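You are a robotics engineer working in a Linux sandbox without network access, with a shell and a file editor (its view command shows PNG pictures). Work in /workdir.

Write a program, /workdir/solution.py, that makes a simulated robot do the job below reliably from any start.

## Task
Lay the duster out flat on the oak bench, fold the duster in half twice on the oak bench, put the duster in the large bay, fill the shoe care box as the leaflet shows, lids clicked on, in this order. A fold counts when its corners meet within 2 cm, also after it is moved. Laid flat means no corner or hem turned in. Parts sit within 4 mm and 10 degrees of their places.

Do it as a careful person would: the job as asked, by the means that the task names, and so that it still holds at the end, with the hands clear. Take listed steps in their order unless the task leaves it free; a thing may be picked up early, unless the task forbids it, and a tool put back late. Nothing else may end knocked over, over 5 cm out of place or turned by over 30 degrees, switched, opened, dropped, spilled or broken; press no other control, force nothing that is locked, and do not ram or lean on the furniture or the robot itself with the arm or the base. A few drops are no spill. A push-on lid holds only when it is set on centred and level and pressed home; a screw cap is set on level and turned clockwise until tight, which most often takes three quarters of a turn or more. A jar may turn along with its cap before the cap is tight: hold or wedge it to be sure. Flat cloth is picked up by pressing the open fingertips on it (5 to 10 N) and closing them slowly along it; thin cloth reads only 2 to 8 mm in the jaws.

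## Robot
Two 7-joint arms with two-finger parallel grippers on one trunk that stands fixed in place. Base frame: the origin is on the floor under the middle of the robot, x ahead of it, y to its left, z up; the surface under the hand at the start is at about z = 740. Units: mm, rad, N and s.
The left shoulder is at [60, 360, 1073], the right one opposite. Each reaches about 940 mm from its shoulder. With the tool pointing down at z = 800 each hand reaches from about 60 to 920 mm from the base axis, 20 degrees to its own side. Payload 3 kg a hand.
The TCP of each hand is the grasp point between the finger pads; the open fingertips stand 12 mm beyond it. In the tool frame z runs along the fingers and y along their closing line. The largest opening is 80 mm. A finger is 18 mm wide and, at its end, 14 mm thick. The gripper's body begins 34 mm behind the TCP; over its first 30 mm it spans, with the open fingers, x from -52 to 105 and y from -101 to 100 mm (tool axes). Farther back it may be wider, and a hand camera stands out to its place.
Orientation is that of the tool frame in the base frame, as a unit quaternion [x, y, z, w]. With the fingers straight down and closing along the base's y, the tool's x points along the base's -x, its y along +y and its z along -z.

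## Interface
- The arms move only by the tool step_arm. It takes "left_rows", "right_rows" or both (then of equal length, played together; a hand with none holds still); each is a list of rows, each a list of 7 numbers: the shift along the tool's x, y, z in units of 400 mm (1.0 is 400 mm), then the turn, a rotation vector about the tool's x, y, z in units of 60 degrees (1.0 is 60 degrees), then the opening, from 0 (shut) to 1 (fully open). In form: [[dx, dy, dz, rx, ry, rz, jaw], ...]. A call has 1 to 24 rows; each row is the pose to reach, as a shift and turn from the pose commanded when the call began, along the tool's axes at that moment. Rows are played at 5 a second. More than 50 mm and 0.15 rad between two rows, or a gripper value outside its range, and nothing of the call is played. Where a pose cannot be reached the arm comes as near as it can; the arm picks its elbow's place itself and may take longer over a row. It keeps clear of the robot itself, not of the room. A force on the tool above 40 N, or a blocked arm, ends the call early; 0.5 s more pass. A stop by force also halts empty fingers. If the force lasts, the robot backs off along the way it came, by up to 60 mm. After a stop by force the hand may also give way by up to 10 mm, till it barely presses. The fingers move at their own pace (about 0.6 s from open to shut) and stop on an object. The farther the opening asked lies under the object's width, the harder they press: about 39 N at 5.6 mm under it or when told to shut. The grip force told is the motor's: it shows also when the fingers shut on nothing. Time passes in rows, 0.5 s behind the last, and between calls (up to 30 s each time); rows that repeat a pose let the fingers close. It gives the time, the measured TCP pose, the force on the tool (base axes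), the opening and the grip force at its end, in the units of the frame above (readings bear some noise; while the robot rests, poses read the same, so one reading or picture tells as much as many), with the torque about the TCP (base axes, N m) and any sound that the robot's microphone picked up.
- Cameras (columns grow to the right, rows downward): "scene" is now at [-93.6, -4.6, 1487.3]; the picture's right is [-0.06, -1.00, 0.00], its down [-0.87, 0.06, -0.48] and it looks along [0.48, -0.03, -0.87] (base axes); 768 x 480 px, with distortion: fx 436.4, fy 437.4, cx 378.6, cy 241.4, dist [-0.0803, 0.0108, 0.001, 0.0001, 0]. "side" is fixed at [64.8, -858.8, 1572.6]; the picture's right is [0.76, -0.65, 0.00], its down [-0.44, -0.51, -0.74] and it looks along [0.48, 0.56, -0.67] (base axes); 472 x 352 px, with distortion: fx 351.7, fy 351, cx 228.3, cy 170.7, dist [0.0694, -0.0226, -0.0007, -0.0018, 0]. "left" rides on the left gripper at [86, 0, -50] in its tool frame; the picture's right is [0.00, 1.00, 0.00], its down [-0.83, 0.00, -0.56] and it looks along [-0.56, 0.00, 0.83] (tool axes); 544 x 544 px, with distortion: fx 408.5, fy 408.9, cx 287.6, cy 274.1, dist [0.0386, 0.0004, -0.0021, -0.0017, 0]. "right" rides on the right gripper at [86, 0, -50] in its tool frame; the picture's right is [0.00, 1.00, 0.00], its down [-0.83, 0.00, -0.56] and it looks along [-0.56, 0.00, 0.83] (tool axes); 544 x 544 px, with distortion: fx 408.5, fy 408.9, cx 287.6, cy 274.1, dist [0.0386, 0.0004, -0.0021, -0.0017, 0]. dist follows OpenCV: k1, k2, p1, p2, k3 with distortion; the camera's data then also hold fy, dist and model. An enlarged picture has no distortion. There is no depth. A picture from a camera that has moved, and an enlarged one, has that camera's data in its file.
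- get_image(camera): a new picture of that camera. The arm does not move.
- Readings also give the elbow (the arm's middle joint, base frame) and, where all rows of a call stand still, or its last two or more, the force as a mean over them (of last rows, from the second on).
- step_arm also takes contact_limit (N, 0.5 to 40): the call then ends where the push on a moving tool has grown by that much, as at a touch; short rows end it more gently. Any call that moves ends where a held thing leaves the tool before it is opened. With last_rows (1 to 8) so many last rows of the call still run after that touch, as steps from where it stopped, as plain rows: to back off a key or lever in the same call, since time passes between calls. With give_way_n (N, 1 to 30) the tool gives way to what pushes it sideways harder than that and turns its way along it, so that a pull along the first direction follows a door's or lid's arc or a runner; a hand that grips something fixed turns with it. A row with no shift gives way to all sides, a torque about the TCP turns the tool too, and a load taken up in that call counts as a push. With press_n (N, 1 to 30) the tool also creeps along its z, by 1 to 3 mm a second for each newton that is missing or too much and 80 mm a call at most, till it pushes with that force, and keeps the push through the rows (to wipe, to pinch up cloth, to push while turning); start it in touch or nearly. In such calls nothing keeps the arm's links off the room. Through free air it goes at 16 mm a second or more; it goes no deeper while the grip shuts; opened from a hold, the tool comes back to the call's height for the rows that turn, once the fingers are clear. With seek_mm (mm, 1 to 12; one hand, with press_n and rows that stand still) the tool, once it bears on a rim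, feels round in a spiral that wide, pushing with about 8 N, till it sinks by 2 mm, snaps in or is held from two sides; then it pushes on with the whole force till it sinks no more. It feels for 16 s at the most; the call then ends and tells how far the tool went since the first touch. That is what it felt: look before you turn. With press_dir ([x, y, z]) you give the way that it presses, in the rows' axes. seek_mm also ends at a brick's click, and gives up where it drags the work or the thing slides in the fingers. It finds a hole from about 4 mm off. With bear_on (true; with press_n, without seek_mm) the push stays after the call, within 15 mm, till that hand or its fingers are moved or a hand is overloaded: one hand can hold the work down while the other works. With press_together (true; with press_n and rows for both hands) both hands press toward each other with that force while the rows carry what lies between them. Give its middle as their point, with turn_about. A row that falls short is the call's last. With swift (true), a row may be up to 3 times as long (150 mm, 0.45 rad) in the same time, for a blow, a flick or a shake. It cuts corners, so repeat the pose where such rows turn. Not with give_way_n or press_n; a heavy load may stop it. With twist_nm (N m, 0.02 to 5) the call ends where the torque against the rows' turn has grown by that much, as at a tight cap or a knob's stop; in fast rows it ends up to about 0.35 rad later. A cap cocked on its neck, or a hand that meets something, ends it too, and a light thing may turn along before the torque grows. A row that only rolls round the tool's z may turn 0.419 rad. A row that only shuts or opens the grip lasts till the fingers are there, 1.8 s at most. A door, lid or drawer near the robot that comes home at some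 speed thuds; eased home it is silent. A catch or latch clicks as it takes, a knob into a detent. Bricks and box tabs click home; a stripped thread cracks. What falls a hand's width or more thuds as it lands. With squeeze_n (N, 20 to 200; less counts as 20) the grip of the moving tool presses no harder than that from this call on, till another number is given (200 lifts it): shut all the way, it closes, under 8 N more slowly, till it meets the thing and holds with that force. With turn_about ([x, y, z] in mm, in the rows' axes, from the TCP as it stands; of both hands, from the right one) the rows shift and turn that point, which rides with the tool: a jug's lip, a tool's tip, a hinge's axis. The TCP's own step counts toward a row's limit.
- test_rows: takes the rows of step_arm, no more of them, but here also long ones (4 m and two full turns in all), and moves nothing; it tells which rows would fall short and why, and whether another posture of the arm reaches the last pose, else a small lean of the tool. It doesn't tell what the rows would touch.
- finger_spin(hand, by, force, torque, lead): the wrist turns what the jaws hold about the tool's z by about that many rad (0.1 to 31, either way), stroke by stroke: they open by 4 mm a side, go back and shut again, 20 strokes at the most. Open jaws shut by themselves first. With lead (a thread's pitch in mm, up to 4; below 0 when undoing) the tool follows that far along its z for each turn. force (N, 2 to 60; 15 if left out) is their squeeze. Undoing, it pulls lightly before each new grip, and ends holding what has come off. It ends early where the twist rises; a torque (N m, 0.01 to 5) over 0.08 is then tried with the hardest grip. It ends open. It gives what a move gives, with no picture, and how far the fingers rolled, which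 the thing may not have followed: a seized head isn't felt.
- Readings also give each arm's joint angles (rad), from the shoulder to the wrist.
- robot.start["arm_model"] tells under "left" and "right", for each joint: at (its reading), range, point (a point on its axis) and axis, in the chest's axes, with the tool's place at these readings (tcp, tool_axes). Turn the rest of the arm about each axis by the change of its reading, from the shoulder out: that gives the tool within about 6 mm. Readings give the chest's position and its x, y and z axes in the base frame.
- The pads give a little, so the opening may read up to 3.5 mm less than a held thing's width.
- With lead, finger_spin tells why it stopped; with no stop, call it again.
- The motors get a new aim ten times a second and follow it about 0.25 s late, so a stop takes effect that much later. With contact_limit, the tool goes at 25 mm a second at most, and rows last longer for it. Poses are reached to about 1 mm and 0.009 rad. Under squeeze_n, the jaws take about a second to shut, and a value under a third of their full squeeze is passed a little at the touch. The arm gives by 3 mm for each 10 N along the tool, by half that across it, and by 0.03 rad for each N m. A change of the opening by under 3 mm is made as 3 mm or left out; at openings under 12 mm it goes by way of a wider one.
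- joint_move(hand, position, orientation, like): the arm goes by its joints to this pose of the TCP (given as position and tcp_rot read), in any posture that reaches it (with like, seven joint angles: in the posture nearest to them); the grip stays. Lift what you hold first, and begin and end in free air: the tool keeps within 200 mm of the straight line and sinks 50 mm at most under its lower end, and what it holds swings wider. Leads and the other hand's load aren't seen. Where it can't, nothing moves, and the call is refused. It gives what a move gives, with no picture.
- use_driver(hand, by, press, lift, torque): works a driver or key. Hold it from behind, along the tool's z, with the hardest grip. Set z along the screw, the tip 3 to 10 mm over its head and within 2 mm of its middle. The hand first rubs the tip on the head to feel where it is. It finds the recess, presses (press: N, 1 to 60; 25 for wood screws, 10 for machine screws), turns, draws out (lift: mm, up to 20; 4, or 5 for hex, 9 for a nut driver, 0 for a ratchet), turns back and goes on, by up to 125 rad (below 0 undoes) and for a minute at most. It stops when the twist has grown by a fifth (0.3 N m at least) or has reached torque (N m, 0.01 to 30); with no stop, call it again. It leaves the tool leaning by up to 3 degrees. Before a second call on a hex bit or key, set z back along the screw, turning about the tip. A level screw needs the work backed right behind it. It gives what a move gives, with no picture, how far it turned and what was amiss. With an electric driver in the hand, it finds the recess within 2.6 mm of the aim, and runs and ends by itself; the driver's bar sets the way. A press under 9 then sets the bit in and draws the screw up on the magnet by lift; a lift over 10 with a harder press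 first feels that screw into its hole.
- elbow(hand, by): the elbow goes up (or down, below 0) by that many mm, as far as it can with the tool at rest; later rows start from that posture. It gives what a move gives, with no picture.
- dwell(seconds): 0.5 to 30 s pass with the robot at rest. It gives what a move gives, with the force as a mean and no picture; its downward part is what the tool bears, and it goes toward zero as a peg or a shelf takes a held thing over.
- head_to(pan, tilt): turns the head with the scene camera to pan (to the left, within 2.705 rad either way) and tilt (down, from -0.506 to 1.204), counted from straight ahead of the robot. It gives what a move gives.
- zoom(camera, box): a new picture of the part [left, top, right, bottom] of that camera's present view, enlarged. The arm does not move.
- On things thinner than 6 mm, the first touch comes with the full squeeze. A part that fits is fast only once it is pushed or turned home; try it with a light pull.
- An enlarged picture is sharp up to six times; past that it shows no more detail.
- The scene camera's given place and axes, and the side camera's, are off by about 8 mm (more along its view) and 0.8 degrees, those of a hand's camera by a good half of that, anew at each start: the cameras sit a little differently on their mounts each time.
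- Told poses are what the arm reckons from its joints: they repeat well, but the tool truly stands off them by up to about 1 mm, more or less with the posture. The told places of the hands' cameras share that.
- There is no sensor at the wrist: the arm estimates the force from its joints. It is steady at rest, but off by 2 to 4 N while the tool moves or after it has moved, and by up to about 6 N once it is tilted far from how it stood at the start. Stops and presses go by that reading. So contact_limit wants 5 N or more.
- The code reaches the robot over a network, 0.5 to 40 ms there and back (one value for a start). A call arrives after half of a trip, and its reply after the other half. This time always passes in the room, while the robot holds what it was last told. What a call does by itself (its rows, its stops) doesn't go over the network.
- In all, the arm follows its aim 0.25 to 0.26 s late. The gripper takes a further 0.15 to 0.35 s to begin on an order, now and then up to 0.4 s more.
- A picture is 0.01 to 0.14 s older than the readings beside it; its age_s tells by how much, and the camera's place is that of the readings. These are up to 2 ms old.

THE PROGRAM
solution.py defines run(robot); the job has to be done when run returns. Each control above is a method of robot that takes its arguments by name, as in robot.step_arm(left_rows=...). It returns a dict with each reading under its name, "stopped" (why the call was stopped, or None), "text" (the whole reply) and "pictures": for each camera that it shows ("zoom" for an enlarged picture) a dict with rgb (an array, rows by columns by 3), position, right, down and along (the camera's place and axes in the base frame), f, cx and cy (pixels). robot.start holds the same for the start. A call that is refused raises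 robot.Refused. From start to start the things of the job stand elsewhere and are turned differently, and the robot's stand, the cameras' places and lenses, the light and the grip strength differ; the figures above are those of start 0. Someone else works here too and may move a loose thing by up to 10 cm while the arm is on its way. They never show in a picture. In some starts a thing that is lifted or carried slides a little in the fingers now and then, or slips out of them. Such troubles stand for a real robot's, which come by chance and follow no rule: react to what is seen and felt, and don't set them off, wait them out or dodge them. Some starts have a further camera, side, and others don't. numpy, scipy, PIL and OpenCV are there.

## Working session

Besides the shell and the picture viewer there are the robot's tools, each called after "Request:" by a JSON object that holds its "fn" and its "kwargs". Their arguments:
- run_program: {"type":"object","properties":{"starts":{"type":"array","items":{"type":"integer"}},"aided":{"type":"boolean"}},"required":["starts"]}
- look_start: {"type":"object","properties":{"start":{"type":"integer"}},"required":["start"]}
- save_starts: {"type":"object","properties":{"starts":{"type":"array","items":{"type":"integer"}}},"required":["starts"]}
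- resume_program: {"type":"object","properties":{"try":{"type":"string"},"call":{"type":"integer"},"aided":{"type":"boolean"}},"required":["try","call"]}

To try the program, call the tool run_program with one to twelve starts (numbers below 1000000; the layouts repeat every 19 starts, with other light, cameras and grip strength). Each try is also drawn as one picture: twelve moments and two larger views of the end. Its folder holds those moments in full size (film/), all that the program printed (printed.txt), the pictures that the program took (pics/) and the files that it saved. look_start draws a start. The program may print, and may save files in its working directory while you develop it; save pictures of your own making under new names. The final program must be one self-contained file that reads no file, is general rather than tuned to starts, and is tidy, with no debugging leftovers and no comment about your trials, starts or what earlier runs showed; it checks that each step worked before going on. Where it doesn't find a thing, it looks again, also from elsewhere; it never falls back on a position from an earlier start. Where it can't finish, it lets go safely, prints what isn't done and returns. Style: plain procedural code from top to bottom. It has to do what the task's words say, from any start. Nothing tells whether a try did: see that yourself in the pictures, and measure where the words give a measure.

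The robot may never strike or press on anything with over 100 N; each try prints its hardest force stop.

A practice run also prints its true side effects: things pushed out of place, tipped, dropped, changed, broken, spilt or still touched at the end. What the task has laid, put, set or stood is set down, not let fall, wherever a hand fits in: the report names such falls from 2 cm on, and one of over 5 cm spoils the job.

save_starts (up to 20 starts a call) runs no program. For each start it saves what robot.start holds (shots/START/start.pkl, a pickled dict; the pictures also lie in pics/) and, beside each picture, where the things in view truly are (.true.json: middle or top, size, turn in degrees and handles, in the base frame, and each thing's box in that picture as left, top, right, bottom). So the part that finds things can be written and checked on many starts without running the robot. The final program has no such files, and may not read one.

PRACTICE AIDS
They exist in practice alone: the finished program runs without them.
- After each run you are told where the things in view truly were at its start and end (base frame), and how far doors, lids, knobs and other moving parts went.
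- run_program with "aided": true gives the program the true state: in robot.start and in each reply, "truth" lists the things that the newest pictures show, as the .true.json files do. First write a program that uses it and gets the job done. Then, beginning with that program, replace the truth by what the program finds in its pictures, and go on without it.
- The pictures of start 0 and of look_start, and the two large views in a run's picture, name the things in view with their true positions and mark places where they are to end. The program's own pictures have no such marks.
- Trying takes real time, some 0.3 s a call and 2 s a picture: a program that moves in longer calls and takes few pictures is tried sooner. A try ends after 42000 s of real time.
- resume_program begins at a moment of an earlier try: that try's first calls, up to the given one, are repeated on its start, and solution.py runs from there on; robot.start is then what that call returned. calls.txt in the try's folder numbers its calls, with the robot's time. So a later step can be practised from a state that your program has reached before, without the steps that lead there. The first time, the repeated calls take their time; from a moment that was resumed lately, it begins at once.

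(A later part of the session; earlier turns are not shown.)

```bash
cd /workdir; cat src/c_find.py
```

```text
# ---------------------------------------------------------------- the things

# The box in its own frame: x runs from the large bay to the trough, z counts from the bench.
WELLS = np.array([[72, y, 16] for y in (66, 0, -66)], float)
HOLES = np.array([[134, y, 36] for y in (83, -83)], float)
TROUGH = np.array([134, 0, 8], float)
BAY = np.array([-62, 0, 8], float)
TRAY, TRAY_FLOOR = (240, 300), 5
BOX_RIM = np.vstack([frame(-160, 160, -105, 105, 36, 40), frame(31, 114, -105, 105, 36, 40)])
BAY_WALLS = np.vstack([frame(-160, 31, -105, 105, 31, 10), frame(-155, 26, -100, 100, 31, 10),
                       stroke((-160, -105, 0), (-160, 105, 0), 10)])
WELL = ring(26.6, 0)
HOLE = np.vstack([ring(16.8, 0), ring(7.4, 0)])

# A part's pose is that of the middle of its top. The fingers open to 'jaw', reach 'depth' down from the top and
# shut on 'width'. 'carried' and 'seated' are the top's height over the bench on its way and in the box.
# A part looks the same after a turn by 'period'. A fallen dauber's pose is that of its head, facing from its stem.
PARTS = {
    'tin': SimpleNamespace(height=21, width=51, jaw=63, depth=10, carried=67, seated=29, period=0,
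                           edges=np.vstack([ring(23.3, 0), ring(25.1, 0)])),
    'lid': SimpleNamespace(height=10, width=55, jaw=67, depth=8, carried=64, seated=31.5, period=0,
                           edges=np.vstack([ring(18.3, 0), ring(21, 0), ring(27.3, 0)])),
    'brush': SimpleNamespace(height=37, width=38, jaw=52, depth=13, carried=83, seated=45, period=180, edges=np.vstack(
        [stroke((-53, y, -3), (53, y, -3), 20) for y in (-18.5, 18.5)]
        + [stroke((x, -13, -3), (x, 13, -3), 12) for x in (-59, 59)])),
    'dauber': SimpleNamespace(height=90, width=26, jaw=42, depth=22, carried=136, seated=98, period=0, edges=np.vstack(
        [ring(13.2, 0)] + [stroke((0, y, -2), (0, y, -10), 4) for y in (-13.3, 13.3)]
        + [stroke((0, y, -21), (0, y, -28), 4) for y in (-13.1, 13.1)]
        + [stroke((0, y, -44), (0, y, -60), 8) for y in (-6.8, 6.8)])),
    'fallen dauber': SimpleNamespace(height=26, width=26, jaw=38, depth=19, carried=72, period=360),
}


def leaning(part, degrees):
    """A round part as it leans on a wall, facing away from it; 'reach' is how far it overhangs its foot toward the wall."""
    tilt, radius = Rot.from_euler('Y', degrees, degrees=True), part.width / 2
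    sin, _, cos = tilt.apply(UP)
    height = radius * sin + part.height * cos
    return SimpleNamespace(height=height, width=part.width, jaw=part.jaw + 4, depth=14, carried=height + 46, period=360,
                           face=tilt.apply(UP), reach=part.width * cos, foot=radius * cos - part.height * sin,
                           edges=tilt.apply(part.edges.reshape(-1, 3)).reshape(-1, 6))


LEANS = range(20, 70, 7)
PARTS.update({'%d %s' % (degrees, kind): leaning(PARTS[kind], degrees) for kind in ('tin', 'lid') for degrees in LEANS})


def edges_of(kind, pic, pose):
    """A part's edge model; that of a fallen dauber depends on the side from which it is seen."""
    if kind != 'fallen dauber':
        return PARTS[kind].edges
    axis = np.array([0.997, 0, 0.075])
    across = np.cross(axis, placed(pic['at'] - pose[:3], [0, 0, 0, -pose[3]])[0])
    across /= np.linalg.norm(across)
    toward = np.cross(across, axis)
    sides = [stroke(a * axis + r * across, b * axis + r * across, n)
             for a, b, radius, n in ((8, -18, 13, 8), (-24, -77, 7, 10)) for r in (radius, -radius)]
    rims = [[*(x * axis + r * (np.cos(a) * across + np.sin(a) * toward)), *(np.cos(a) * toward - np.sin(a) * across)]
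            for x, r in ((10, 13.2), (-10, 12.5), (-80, 7)) for a in np.linspace(0.6, 2.54, 6)]
    return np.vstack(sides + [rims]) - [0, 0, 13, 0, 0, 0]


def from_box(points):
    """Points in the box's own frame."""
    return placed(np.reshape(points, (-1, 3)) - now.box[:3], [0, 0, 0, -now.box[3]]).reshape(np.shape(points))


def home(name):
    """The pose in the box that a part of a kind and a colour is to have."""
    kind, colour = name
    place = TROUGH if kind == 'brush' else (now.holes if kind == 'dauber' else now.wells)[colour]
    return np.r_[placed(at(place, PARTS[kind].seated), now.box)[0], now.box[3] + 90]


def box_marks():
    """The round edges that the box shows as it is filled by now, each with its place in the box."""
    wells = {tuple(p[:2]): (WELL, p) for p in WELLS}
    for kind, colour in now.stowed:
        if kind in ('tin', 'lid'):
            p = now.wells[colour]
            wells[tuple(p[:2])] = (PARTS[kind].edges, at(p, PARTS[kind].seated))
    return list(wells.values()) + [(HOLE, p) for p in HOLES]


def box_edges():
    return np.vstack([model + [*p, 0, 0, 0] for model, p in box_marks()])


def floor_at(p):
    """How high above the bench a part at this place stands."""
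    x, y, _ = from_box(p[:3])
    if abs(x) < 160 and abs(y) < 105:
        return WELLS[0, 2] if x > 31 else BAY[2] + 4
    return TRAY_FLOOR * (cv2.pointPolygonTest(now.tray[:, :2].astype(np.float32), (float(p[0]), float(p[1])), False) > 0)


def at_height(eye, pose, z):
    """The pose at another height that looks the same from a camera's place."""
    return np.r_[pose[:3] + (pose[:3] - eye) * (z - pose[2]) / (pose[2] - eye[2]), pose[3]]


def brush_likeness(pic, poses):
    """How much the picture shows a wooden back over black bristles at each pose."""
    back = tones_at(pic, placed(plane(-48, 49, -8, 9, 0, 16).reshape(-1, 3), poses))
    sides = frame(-50, 50, -13, 13, -29, 5)
    points = placed(sides[:, :3], poses)
    shown = np.maximum((placed(np.cross(sides[:, 3:], UP), poses, 0) * (pic['at'] - points)).sum(-1), 0) ** 2
    black = (shown * (tones_at(pic, points)[..., 0] < -1.2)).sum(-1) / (shown.sum(-1) + 1e-6)
    return black * ((back[..., 0] > -0.9) & (back[..., 1] > -0.08)).mean(-1)


def head_likeness(pic, poses, colour):
    """How much the picture shows a black or cream patch of the size of a fallen dauber's head at each pose."""
    shares = []
    for points in (np.vstack([ring(3, -13, n=4), ring(8, -13, n=12)]), ring(28, -13, n=16)):
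        bright, red, yellow = np.moveaxis(tones_at(pic, placed(points[:, :3], poses)), -1, 0)
        shares.append(((bright < -0.9 if colour == 'black' else bright > -0.05) & (red + 0.5 * yellow < -0.1)).mean(-1))
    return shares[0] * (1 - shares[1])


def before_leaflet(poses):
    if now.leaflet is None:
        return True
    return (poses[..., 0] < now.leaflet[0] + 5) | (np.abs(poses[..., 1] - now.leaflet[1]) > 230)


def spot_fallen(pic, colour, centre, reach, floor):
    """Likely poses of a fallen dauber near a place, with their agreement."""
    poses = grid([*centre[:2], BENCH + floor + 26, 0], [reach, reach, 0, 0], [3, 3, 1, 1])[:, :, 0, 0]
    heads = ndimage.uniform_filter(head_likeness(pic, poses, colour) * before_leaflet(poses), 3)
    peaks = (heads == ndimage.maximum_filter(heads, 9)) & (heads > 0.45)
    found = []
    for head in poses[peaks][np.argsort(-heads[peaks])[:6]]:
        fits = [fit(pic, edges_of('fallen dauber', pic, pose), pose, (5, 5, 0, 7))
                for pose in head + np.outer(np.arange(-180, 180, 15), [0, 0, 0, 1])]
        found.append(max(fits, key=lambda one: one[1]))
    return found


def spot_leaning(pic, kind):
    """The agreement, the kind and the pose of the likeliest tin or lid that leans on a wall of the box, outside or in the bay."""
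    found = []
    for lean in ('%d %s' % (degrees, kind) for degrees in LEANS):
        part, poses = PARTS[lean], []
        for walls, floor, out in ((frame(-160, 160, -105, 105, 0, 110), 0, -90), (frame(-155, 26, -100, 100, 0, 70), 12, 90)):
            gap = min(part.reach, (31 - floor) * part.face[2] / part.face[0]) - part.foot
            for p, way in zip(placed(walls[:, :3], now.box), placed(walls[:, 3:], now.box, 0)):
                yaw = bearing(way) + out
                poses += [[*at(p + (gap + more) * unit(yaw), BENCH + floor + part.height), yaw] for more in (-5, -2, 1, 4)]
        poses = np.array(poses)
        sights = pic['at'] - poses[:, :3]
        facing_camera = (placed(part.face, poses, 0)[:, 0] * sights).sum(1) > 0.3 * np.linalg.norm(sights, axis=1)
        scores = agreement(pic, part.edges[::2], poses, max(1.0, pixels_per_mm(pic, now.box))) * facing_camera
        pose, score = fit(pic, part.edges, poses[scores.argmax()], (3, 3, 0, 6))
        found.append((score, lean, pose))
    return max(found, key=lambda one: one[0])


def spot(pic, kind, centre, reach, floor):
    """Likely poses of a kind of part that stands on a floor near a place, best first, with their agreement."""
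    part, k = PARTS[kind], pixels_per_mm(pic, centre)
    step = 3.0 if part.period else 2.0
    poses = grid([*centre[:2], BENCH + floor + part.height, 0], [reach, reach, 0, part.period / 2], [step, step, 1, 6])[:, :, 0]
    if kind == 'dauber':
        poses[..., 3] = np.degrees(np.arctan2(poses[..., 1] - pic['at'][1], poses[..., 0] - pic['at'][0]))
    scores = agreement(pic, part.edges[::2], poses, max(1.0, 0.45 * step * k)) * before_leaflet(poses)
    if kind == 'brush':
        likely = scores >= np.partition(scores.ravel(), -20000)[-20000]
        scores[likely] *= brush_likeness(pic, poses[likely])
        scores[~likely] = 0
    best = np.argwhere(scores == ndimage.maximum_filter(scores, (5, 5, 5)))
    fits = [fit(pic, part.edges, poses[tuple(i)], (2, 2, 0, min(4, part.period)))
            for i in sorted(best, key=lambda i: -scores[tuple(i)])[:12] if scores[tuple(i)] > 0.6 * scores.max()]
    found = []
    for pose, score in sorted(fits, key=lambda f: -f[1]):
        if kind == 'tin' and fit(pic, PARTS['lid'].edges, at_height(pic['at'], pose, pose[2] - 11), (6, 6, 0, 0))[1] > score:
            continue
        if all(apart(pose, other) > 0.8 * part.width for other, _ in found):
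            found.append((pose, score))
    return found


def spot_box(pic, centre, reach):
    """The box's pose, from its three wells and two holes, and its agreement."""
    blur = max(1.0, pixels_per_mm(pic, centre))
    places = grid([*centre[:2], BENCH, 0], [reach, reach, 0, 0], [2, 2, 1, 1])[:, :, 0, 0]
    maps = [(agreement(pic, model[::len(model) // 32], places + [0, 0, p[2], 0], blur).astype(np.float32), p)
            for model, p in box_marks()]
    best = (-np.inf, None)
    for yaw in range(-180, 180, 2):
        total = 0
        for scores, p in maps:
            dx, dy, _ = placed(p - WELLS[1], [0, 0, 0, yaw])[0] / 2
            total = total + cv2.warpAffine(scores, np.float32([[1, 0, -dy], [0, 1, -dx]]), scores.shape[::-1])
        if total.max() > best[0]:
            best = (total.max(), np.r_[places.reshape(-1, 4)[total.argmax(), :3] - WELLS[1, 0] * unit(yaw), yaw])
    return fit(pic, box_edges(), best[1], (5, 5, 0, 2))


def spot_bay(pic):
    """The box's pose, from the walls of its large bay when an arm hides the rest, and its agreement."""
    poses = grid(now.box, [105, 105, 0, 12], [2.5, 2.5, 1, 2]).reshape(-1, 4)
    scores = agreement(pic, BAY_WALLS, poses, max(1.0, pixels_per_mm(pic, now.box)))
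    return fit(pic, BAY_WALLS, poses[scores.argmax()], (3, 3, 0, 1))


def find_box():
    """Notes anew where the box stands, unless that is where it stood."""
    for pic in views(now.box, 260):
        box, score = fit(pic, box_edges(), now.box, (4, 4, 0, 2))
        if score < 0.5:
            note_keep('b', pic)
            box, score = max((box, score), spot_box(pic, now.box, 220), key=lambda found: found[1])
        if score < 0.55 or apart(box, now.box) > 2: note('box?', box - now.box, score)
        if score > 0.35:
            now.box = box if apart(box, now.box) > 3 or abs(box[3] - now.box[3]) > 1.5 else now.box
            return
    raise Stuck('the box is not in sight')


def shade(pic, pose, radius):
    """The tones of a round patch of a thing's top."""
    return np.median(tones_at(pic, placed(np.vstack([ring(radius, 0), ring(radius / 2, 0)])[:, :3], pose)), axis=0)


def colour_names(shades):
    """Names for two or three things of one kind, of which one is black, one cream and the third brown."""
    order = list(range(len(shades)))
    names = {order.pop(int(np.argmax([s[1] for s in shades]))): 'brown'} if len(shades) == 3 else {}
    names.update(zip(sorted(order, key=lambda i: shades[i][0]), ('black', 'cream')))
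    return [names[i] for i in range(len(shades))]


def colour_of(pic, kind, pose):
    bright, red, yellow = shade(pic, pose, 0.3 * PARTS[kind].width)
    return 'brown' if kind == 'brush' or red + 0.5 * yellow > -0.13 else 'cream' if bright > 0.22 else 'black'


def largest_patch(mask):
    labels, count = ndimage.label(mask)
    return labels == 1 + np.bincount(labels.ravel(), minlength=count + 2)[1:].argmax()


def find_tray():
    """Points along the rim of the green tray."""
    points = plane(300, 950, -50, 750, BENCH + 10, 2)
    bright, red, yellow = np.moveaxis(ndimage.median_filter(tones_at(now.view, points), (3, 3, 1)), -1, 0)
    greens = [largest_patch(ndimage.binary_opening((red < -least) & (yellow - red > least / 2) & (bright > -1.2)))
              for least in (0.15, 0.11, 0.08, 0.05)]
    shapes = [cv2.minAreaRect(points[green][:, :2].astype(np.float32)) for green in greens if green.sum() > 3500]
    if not shapes:
        raise Stuck('the tray is not in sight')
    (x, y), (a, b), yaw = min(shapes, key=lambda shape: np.abs(np.sort(shape[1]) - TRAY).sum())
    return placed(frame(2 - a / 2, a / 2 - 2, 2 - b / 2, b / 2 - 2, 12, 50)[:, :3], [x, y, BENCH, yaw])


def find_edge():
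    """How far ahead the bench begins: where the oak ends on the way from the tray to the robot."""
    points = plane(120, now.tray[:, 0].mean(), -220, 160, BENCH, 2)
    bright, red, yellow = np.moveaxis(tones_at(now.view, points), -1, 0)
    oak = ((bright > -0.45) & (red > -0.1) & (yellow > -0.2)).mean(1)
    rise = np.convolve(oak, np.r_[np.ones(5), -np.ones(5)] / 5, 'valid')
    edges = np.flatnonzero((rise > 0.5) & (rise == ndimage.maximum_filter1d(rise, 11)))
    if not len(edges):
        raise Stuck("the bench's edge is not in sight")
    return points[edges[-1] + 5, 0, 0]


def find_leaflet():
    """The front of the white leaflet's foot, half way along it."""
    points = plane(now.edge + 280, now.edge + 700, -560, 460, BENCH, 2)
    bright, red, yellow = np.moveaxis(ndimage.median_filter(tones_at(now.view, points), (3, 3, 1)), -1, 0)
    for least in (0.12, 0.08, 0.2):
        white = (bright > -0.7) & (red + yellow < -least) & (yellow - red < 0.04)
        white = largest_patch(ndimage.binary_opening(ndimage.binary_closing(white, iterations=2), iterations=3))
        columns = np.flatnonzero(white.sum(0) > 10)
        if 160 < len(columns) < 280:
            foot = points[white.argmax(0)[columns], columns]
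            return np.array([np.percentile(foot[:, 0], 10) - 1, foot[:, 1].mean(), BENCH])
    if now.leaflet is None:
        raise Stuck('the leaflet is not in sight')
    return now.leaflet


def solve_mount(pics, marks, seen, loose):
    """The camera's mount, and the marks' places (trusted to 'loose' mm), that best explain where they were seen."""
    def misses(x):
        moved = marks + x[6:].reshape(-1, 3)
        cameras = [aligned(pic, x[:6]) for pic in pics]
        errors = [(project(cameras[i], moved[j]) - uv) / pixels_per_mm(cameras[i], moved[j]) for i, j, uv in seen]
        return np.r_[np.ravel(errors) / 0.2, x[:3] / 8, x[3:6] / 0.015, ((moved - marks) / [loose, loose, 0.3]).ravel()]

    scale = np.r_[1, 1, 1, 0.003, 0.003, 0.003, np.ones(marks.size)]
    result = least_squares(misses, np.zeros(6 + marks.size), loss='soft_l1', x_scale=scale)
    note('mount', result.x[:3], np.degrees(result.x[3:6]) * 10, len(seen), 'err', 20 * np.abs(result.fun[:2 * len(seen)]).mean())
    return result.x[:6], marks + result.x[6:].reshape(-1, 3)


def sightings(pics, marks, models, reach, least=0.5):
    """(picture, mark, pixel) for each round mark that a picture shows near where it is expected."""
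    seen = []
    for i, pic in enumerate(pics):
        for j, (mark, model) in enumerate(zip(marks, models)):
            if in_view(pic, model[:, :3] + mark).mean() > 0.8:
                pose, score = fit(pic, model, np.r_[mark, 0], (reach, reach, 0, 0))
                if score > least:
                    seen.append((i, j, project(pic, pose[:3])))
    return seen


def calibrate(hand, pics, marks, models):
    """Sets a hand camera's mount from its views of round marks, and gives the marks' true places."""
    shifts = grid([0, 0, 0, 0], [50, 50, 0, 0], [2, 2, 1, 1]).reshape(-1, 4)
    whole = np.vstack([model[::2] + [*mark, 0, 0, 0] for mark, model in zip(marks, models)])
    marks = marks + shifts[agreement(pics[0], whole, shifts, 2.0).argmax(), :3]
    for reach, least in ((16, 0.27), (5, 0.4), (2, 0.5)):
        seen = sightings([aligned(pic, now.mount[hand]) for pic in pics], marks, models, reach, least)
        if len({i for i, _, _ in seen}) < 3 or len(seen) < 10:
            raise Stuck('the %s camera does not show enough to be calibrated' % hand)
        now.mount[hand], marks = solve_mount(pics, marks, seen, 10)
    return marks


def find_parts(pic, kind, count, centre):
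    found = spot(pic, kind, centre, 190, TRAY_FLOOR)
    note('spot', kind, [int(100 * s) for _, s in found[:count + 1]])
    if len(found) < count or found[count - 1][1] < 0.35:
        raise Stuck('not every %s is in sight' % kind)
    return [pose for pose, _ in found[:count]]


def find_rounds(pic, centre):
    """The three tins and the three lids, which look much alike: the six finds at different places that agree best."""
    tins, lids = (spot(pic, kind, centre, 190, TRAY_FLOOR)[:6] for kind in ('tin', 'lid'))
    note('spot', [int(100 * s) for _, s in tins], [int(100 * s) for _, s in lids])
    choices = [some + others for some in combinations(tins, 3) for others in combinations(lids, 3)
               if all(apart(p, q) > 40 for p, _ in some for q, _ in others)]
    best = max(choices, key=lambda found: sum(score for _, score in found), default=[(None, 0)])
    if min(score for _, score in best) < 0.3:
        raise Stuck('not every tin and lid is in sight')
    return [pose for pose, _ in best]


def look_at_bench():
    """Notes anew where the tray, the leaflet and the box stand."""
    now.view = picture('scene')
    now.tray, now.leaflet = find_tray(), find_leaflet()
    find_box()


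def find_part(name, taken):
    """Looks all round the place where a part was last, but not at places taken; it may stand, lean or have fallen."""
    kind, colour, last = name[0].split()[-1], name[1], now.parts[name]
    for pic, reach, least in zip(views(last, 210), (150, 230, 150), (0.47, 0.4, 0.36)):
        found = [(score + 0.1, kind, pose) for pose, score in spot(pic, kind, last, reach, floor_at(last))
                 if score > least and colour_of(pic, kind, pose) == colour
                 and all(apart(at_height(pic['at'], pose, BENCH + 12), well) > 6 for well in placed(WELLS, now.box))]
        if kind in ('tin', 'lid') and not found:
            found += [one for one in [spot_leaning(pic, kind)] if one[0] > 0.5]
        if kind == 'dauber':
            found += [(score, 'fallen dauber', pose) for pose, score in spot_fallen(pic, colour, last, reach, floor_at(last))
                      if score > least - 0.04]
        found = sorted((one for one in found if all(apart(one[2], p) > 18 for p in taken)), key=lambda one: -one[0])
        note('search', name, last, found[:2], [truth(kind, pose) for _, kind, pose in found[:1]])
        note_keep('p', dict(pic, last=last, colour=colour, kind=kind))
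        if found:
            _, kind, pose = found[0]
            del now.parts[name]
            now.parts[kind, colour] = at_height(pic['at'], pose, BENCH + floor_at(pose) + PARTS[kind].height)
            now.seen_from[kind, colour] = pic['at']
            return


def look_around(doubted):
    """Notes anew where everything stands that someone may have moved; the doubted parts are searched for in any case."""
    park(*HANDS)
    look_at_bench()
    pic = close_up(now.tray.mean(0), 200)
    lost = []
    for name, pose in now.parts.items():
        pose, score = fit(pic, edges_of(name[0], pic, pose), pose, (2, 2, 0, 0))
        if score < 0.47 or colour_of(pic, name[0], pose) != name[1] or name in doubted:
            note('doubt', name, score, shade(pic, pose, 10))
            lost.append(name)
    for i, name in enumerate(lost):
        find_part(name, [pose for other, pose in now.parts.items() if other not in lost[i:]])


def survey(pan, tilt):
    """Calibrates the three cameras on the tins, the lids and the box, and notes where everything stands."""
    park(*HANDS)
    now.reading = now.robot.head_to(pan=pan, tilt=tilt)
    now.view = picture('scene')
    centre = find_tray().mean(0)
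    wide = [close_up(centre, 200), close_up([600, -370], 300)]
    rounds = find_rounds(wide[0], centre)
    box, score = spot_box(wide[1], [650, -370, BENCH], 260)
    note('box', box, score)
    if score < 0.35:
        raise Stuck('the box is not in sight')
    marks = {'left': np.array(rounds)[:, :3], 'right': placed(np.vstack([WELLS, HOLES]), box)}
    models = {'left': [PARTS['tin'].edges] * 3 + [PARTS['lid'].edges] * 3, 'right': [WELL] * 3 + [HOLE] * 2}
    rough = np.vstack([marks[hand] for hand in HANDS])

    # Turning each hand about its own upright axis, at two heights, shows where that axis lies in its pictures.
    pics = {hand: [] for hand in HANDS}
    for height, heading in ((270, 0), (270, -75), (145, -75), (145, 0), (145, 75), (270, 75)):
        over = {'left': marks['left'].mean(0), 'right': marks['right'][1]}
        travel({hand: [(at(over[hand], BENCH + height), facing(heading), 80)] for hand in HANDS})
        for hand in HANDS:
            pics[hand].append(picture(hand))
    for hand in HANDS:
        marks[hand] = calibrate(hand, pics[hand], marks[hand], models[hand])
    park(*HANDS)
    seen = [(int(j >= 6), j, project(wide[int(j >= 6)], mark)) for j, mark in enumerate(rough)]
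    seen[6:] = [(1, 6 + j, uv) for _, j, uv in sightings(wide[1:], rough[6:], models['right'], 2)]
    now.mount['scene'], _ = solve_mount(wide, np.vstack([marks[hand] for hand in HANDS]), seen, 0.7)

    now.view = picture('scene')
    now.tray = find_tray()
    now.edge = find_edge()
    now.leaflet = find_leaflet()
    now.duster = np.array([now.edge + 200, now.leaflet[1], BENCH])
    shades = {hand: [] for hand in HANDS}
    for hand in HANDS:
        for j, mark in enumerate(marks[hand]):
            looks = [aligned(pic, now.mount[hand]) for pic in pics[hand][:2] + pics[hand][-1:]]
            shades[hand].append(min((shade(pic, np.r_[mark, 0], 14) for pic in looks if in_view(pic, mark, 30)),
                                    key=lambda s: s[0]))
    yaw = bearing(marks['right'][3] - marks['right'][4]) - 90
    now.box = np.r_[at(marks['right'].mean(0) - placed(np.vstack([WELLS, HOLES]), [0, 0, 0, yaw]).mean(0), BENCH), yaw]
    now.wells = dict(zip(colour_names(shades['right'][:3]), WELLS))
    now.holes = dict(zip(colour_names(shades['right'][3:]), HOLES))
    now.parts, now.seen_from = {}, {}
    for kind, some in (('tin', slice(0, 3)), ('lid', slice(3, 6))):
        for colour, mark in zip(colour_names(shades['left'][some]), marks['left'][some]):
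            now.parts[kind, colour] = np.r_[mark, 0]
    view = close_up(now.tray.mean(0), 200)
    now.parts['brush', 'brown'] = find_parts(view, 'brush', 1, now.tray.mean(0))[0]
    daubers = find_parts(view, 'dauber', 2, now.tray.mean(0))
    for colour, pose in zip(colour_names([shade(view, pose, 9) for pose in daubers]), daubers):
        now.parts['dauber', colour] = pose
    note('found', now.box, list(now.wells), list(now.holes), {k: v.round(1).tolist() for k, v in now.parts.items()})
```

```bash
cd /workdir; cat tmp/up.py; ls runs/087_start2027/pics | grep png | tail -90 | tr '\n' ' '; echo; sed -n 380,599p runs/087_start2027/calls.txt | awk '{printf "%s:%s ", $1, substr($4,1,4)}'
```

```text
"""rectified views of an unaided run's pictures: up.py px cols RUN_start:name,name ..."""
import sys, json, glob, numpy as np, cv2
px, cols = int(sys.argv[1]), int(sys.argv[2]); tiles = []
for spec in sys.argv[3:]:
    run, names = spec.split(':'); r, s = run.split('_')
    for n in names.split(','):
        f = glob.glob('/workdir/runs/%s_start%s/pics/%03d_*.png' % (r, s, int(n)))[0]
        im = cv2.imread(f); h, w = im.shape[:2]
        if w > h: im = im[:, (w - h) // 2:(w + h) // 2]
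        im = cv2.resize(im, (px, px), interpolation=cv2.INTER_AREA)
        cv2.putText(im, '%s %s' % (s, f.split('/')[-1][:-4]), (3, 14), 0, 0.5, (255, 0, 0), 2); tiles.append(im)
while len(tiles) % cols: tiles.append(np.zeros_like(tiles[0]))
cv2.imwrite('/workdir/tmp/m.png', np.vstack([np.hstack(tiles[i:i + cols]) for i in range(0, len(tiles), cols)]))
381_zoom.png 384_right.png 386_right.png 390_right.png 397_right.png 402_left.png 404_left.png 414_zoom.png 417_right.png 419_right.png 424_right.png 433_right.png 438_left.png 440_left.png 450_zoom.png 453_right.png 455_right.png 459_right.png 467_right.png 471_left.png 473_left.png 482_zoom.png 485_right.png 487_right.png 495_scene.png 496_zoom.png 497_zoom.png 498_zoom.png 501_right.png 503_right.png 508_scene.png 509_zoom.png 510_zoom.png 511_zoom.png 514_right.png 516_right.png 521_scene.png 522_zoom.png 523_zoom.png 524_zoom.png 527_right.png 529_right.png 535_scene.png 536_zoom.png 537_zoom.png 538_zoom.png 541_right.png 543_right.png 549_scene.png 550_zoom.png 551_zoom.png 552_zoom.png 555_right.png 557_right.png 563_scene.png 564_zoom.png 565_zoom.png 566_zoom.png 569_right.png 571_right.png 577_scene.png 578_zoom.png 579_zoom.png 580_zoom.png 582_zoom.png 585_right.png 587_right.png 592_scene.png 593_zoom.png 594_zoom.png 595_zoom.png 598_right.png 600_right.png 606_scene.png 607_zoom.png 608_zoom.png 609_zoom.png 612_right.png 614_right.png 620_scene.png 621_zoom.png 622_zoom.png 623_zoom.png 626_right.png 628_right.png 633_scene.png 634_zoom.png 635_zoom.png 636_zoom.png 638_zoom.png 
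380:step 381:step 382:get_ 383:step 384:step 385:step 386:step 387:step 388:step 389:step 390:step 391:get_ 392:step 393:join 394:step 395:step 396:get_ 397:step 398:get_ 399:step 400:step 401:step 402:step 403:step 404:step 405:step 406:step 407:zoom 408:step 409:step 410:get_ 411:step 412:get_ 413:step 414:step 415:step 416:get_ 417:step 418:step 419:step 420:step 421:step 422:step 423:get_ 424:step 425:step 426:step 427:get_ 428:step 429:get_ 430:step 431:step 432:step 433:step 434:step 435:step 436:step 437:step 438:zoom 439:step 440:step 441:get_ 442:step 443:get_ 444:step 445:step 446:step 447:step 448:step 449:join 450:get_ 451:zoom 452:zoom 453:zoom 454:step 455:step 456:get_ 457:step 458:get_ 459:step 460:step 461:step 462:step 463:get_ 464:zoom 465:zoom 466:zoom 467:step 468:step 469:get_ 470:step 471:get_ 472:step 473:step 474:step 475:step 476:get_ 477:zoom 478:zoom 479:zoom 480:step 481:step 482:get_ 483:step 484:get_ 485:step 486:step 487:step 488:step 489:step 490:get_ 491:zoom 492:zoom 493:zoom 494:step 495:step 496:get_ 497:step 498:get_ 499:step 500:step 501:step 502:step 503:step 504:get_ 505:zoom 506:zoom 507:zoom 508:step 509:step 510:get_ 511:step 512:get_ 513:step 514:step 515:step 516:step 517:step 518:get_ 519:zoom 520:zoom 521:zoom 522:step 523:step 524:get_ 525:step 526:get_ 527:step 528:step 529:step 530:step 531:step 532:get_ 533:zoom 534:zoom 535:zoom 536:step 537:zoom 538:step 539:step 540:get_ 541:step 542:get_ 543:step 544:step 545:step 546:step 547:get_ 548:zoom 549:zoom 550:zoom 551:step 552:step 553:get_ 554:step 555:get_ 556:step 557:step 558:step 559:step 560:step 561:get_ 562:zoom 563:zoom 564:zoom 565:step 566:step 567:get_ 568:step 569:get_ 570:step 571:step 572:step 573:step 574:step 575:get_ 576:zoom 577:zoom 578:zoom 579:step 580:step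 581:get_ 582:step 583:get_ 584:step 585:step 586:step 587:step 588:get_ 589:zoom 590:zoom 591:zoom 592:step 593:zoom 594:step 595:step 596:step 597:step 598:step 599:step 
```

View /workdir/runs/087_start2027/film.png

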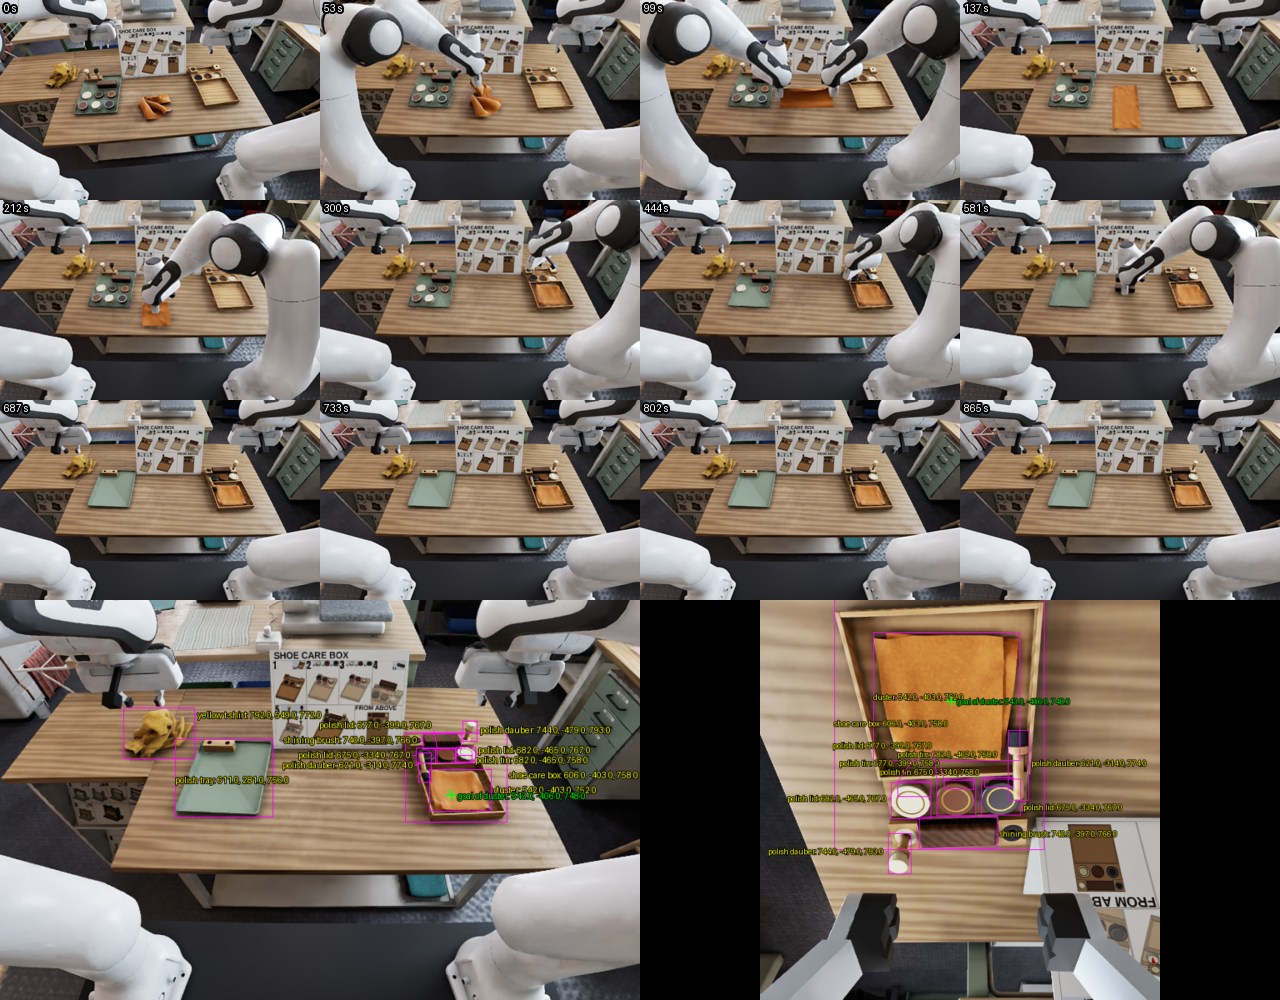

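```bash
cd /workdir; python3 tmp/up.py 400 4 087_2027:471,473,485,487,496,498,501,503,514,516,582,628
```

```text
(no output)
```

View /workdir/tmp/m.png

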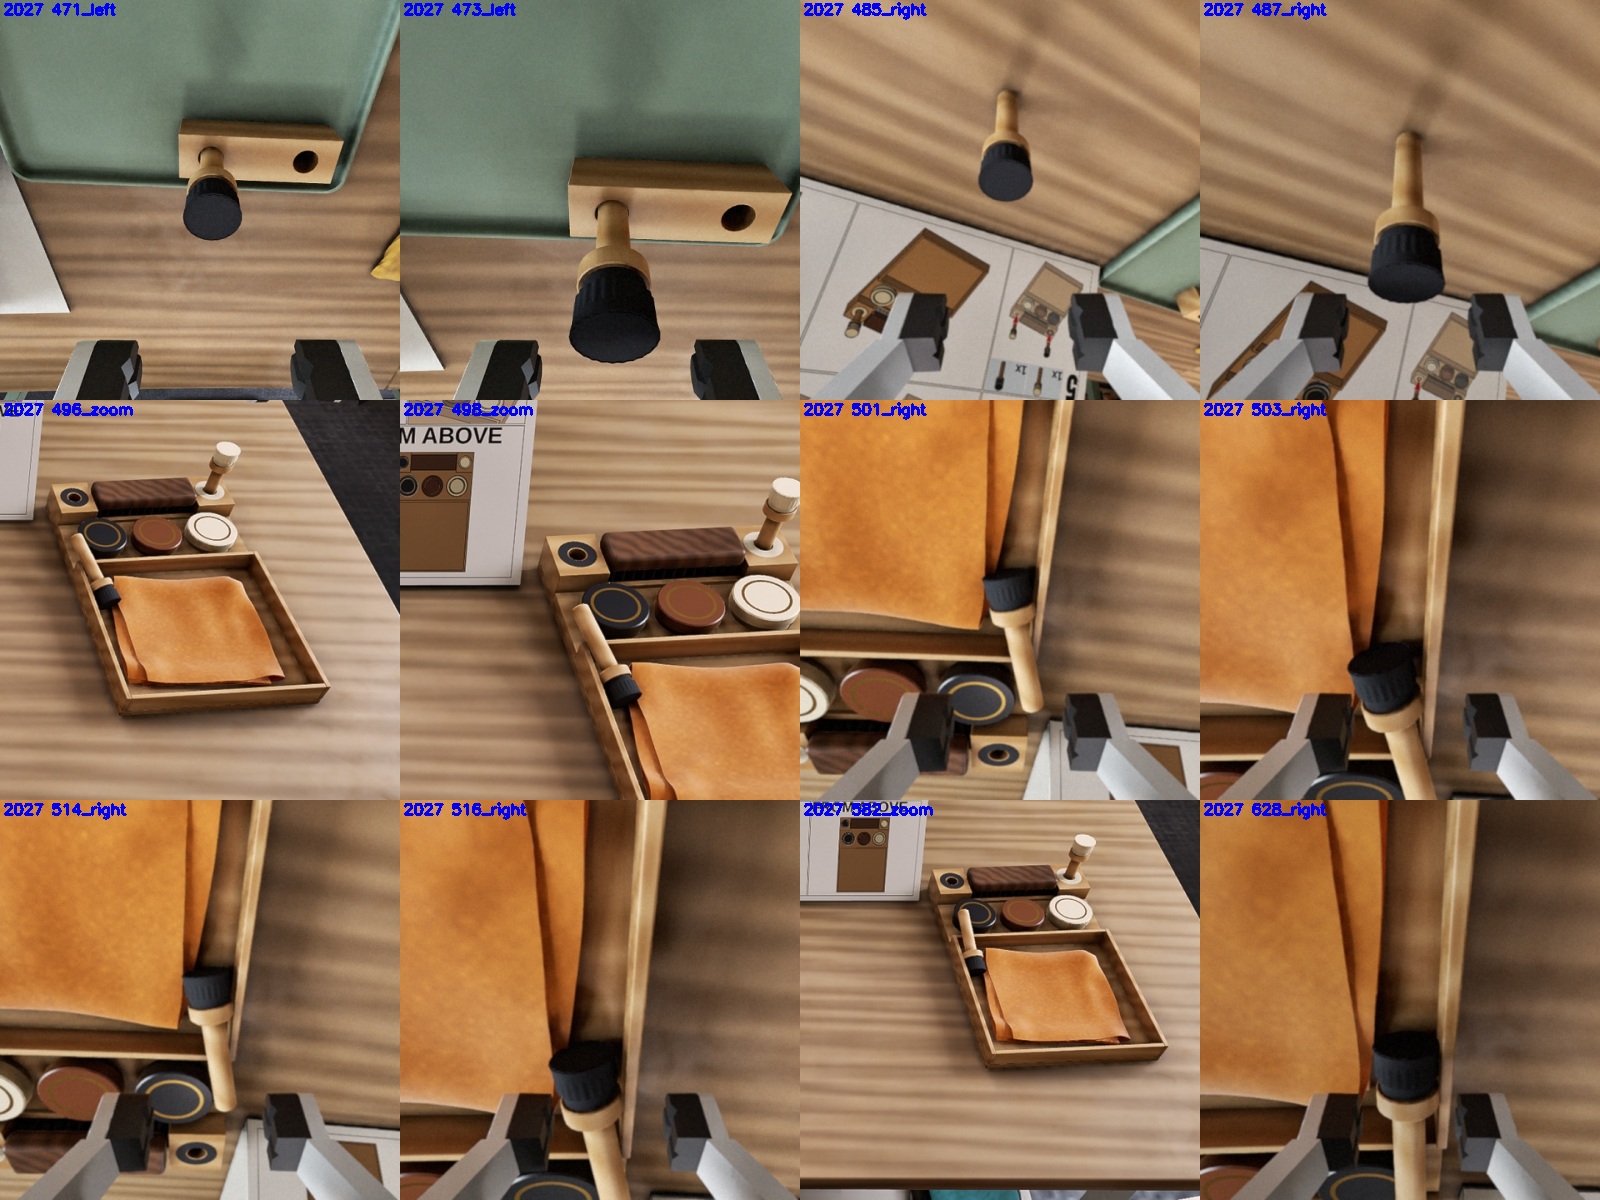

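```bash
cd /workdir; for s in 2021 2022 2027 2014; do echo == $s; ls runs/087_start$s/pics | grep png | sed 's/.png//' | awk -F_ '$1>95 && $1<290' | tr '\n' ' '; echo; done; ls runs/087_start2021/pics | head; cat runs/087_start2021/pics/$(ls runs/087_start2021/pics | grep right.json | tail -1)
```

```text
== 2021
099_scene 100_zoom 101_zoom 111_scene 112_zoom 113_zoom 141_scene 142_zoom 143_zoom 145_right 153_scene 154_zoom 155_zoom 164_scene 165_zoom 166_zoom 168_right 177_right 181_zoom 182_zoom 184_zoom 187_right 191_left 193_left 203_zoom 206_right 208_right 213_right 219_right 224_left 226_left 236_zoom 239_right 241_right 245_right 252_right 257_left 259_left 270_zoom 273_right 275_right 280_right 286_right 
== 2022
098_scene 099_zoom 100_zoom 110_scene 111_zoom 112_zoom 140_scene 141_zoom 142_zoom 144_right 152_scene 153_zoom 154_zoom 163_scene 164_zoom 165_zoom 167_right 174_right 179_zoom 180_zoom 182_zoom 184_right 188_left 190_left 200_zoom 204_right 206_right 210_right 217_right 221_left 223_left 233_zoom 236_right 238_right 243_right 249_right 255_left 257_left 268_zoom 271_right 273_right 277_right 
== 2027
098_scene 099_zoom 100_zoom 110_scene 111_zoom 112_zoom 140_scene 141_zoom 142_zoom 144_right 154_scene 155_zoom 156_zoom 165_scene 166_zoom 167_zoom 169_right 176_right 181_zoom 182_zoom 185_left 187_left 197_zoom 201_right 203_right 207_right 214_right 218_left 220_left 230_zoom 233_right 235_right 240_right 246_right 251_left 253_left 264_zoom 267_right 269_right 276_scene 277_zoom 278_zoom 279_zoom 280_zoom 283_right 285_right 289_right 
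== 2014
098_scene 099_zoom 100_zoom 110_scene 111_zoom 112_zoom 138_scene 139_zoom 140_zoom 142_right 155_scene 156_zoom 157_zoom 165_scene 166_zoom 167_zoom 169_right 176_right 181_zoom 182_zoom 184_zoom 186_right 190_left 193_left 203_zoom 206_right 208_right 212_right 219_right 223_left 225_left 235_zoom 239_right 241_right 245_right 252_right 257_left 259_left 269_zoom 272_right 274_right 278_right 285_right 
000_left.json
000_left.png
000_right.json
000_right.png
000_scene.json
000_scene.png
000_side.json
000_side.png
003_scene.json
003_scene.png
{"position": [405.8, -323.7, 1152.4], "right": [-0.104, 0.9946, -0.0022], "down": [0.9812, 0.1029, 0.163], "along": [0.1623, 0.0148, -0.9867], "f": 408.5, "cx": 287.6, "cy": 274.1, "fy": 408.9, "dist": [0.0386, 0.0004, -0.0021, -0.0017, 0], "model": "radial", "age_s": 0.047}
```

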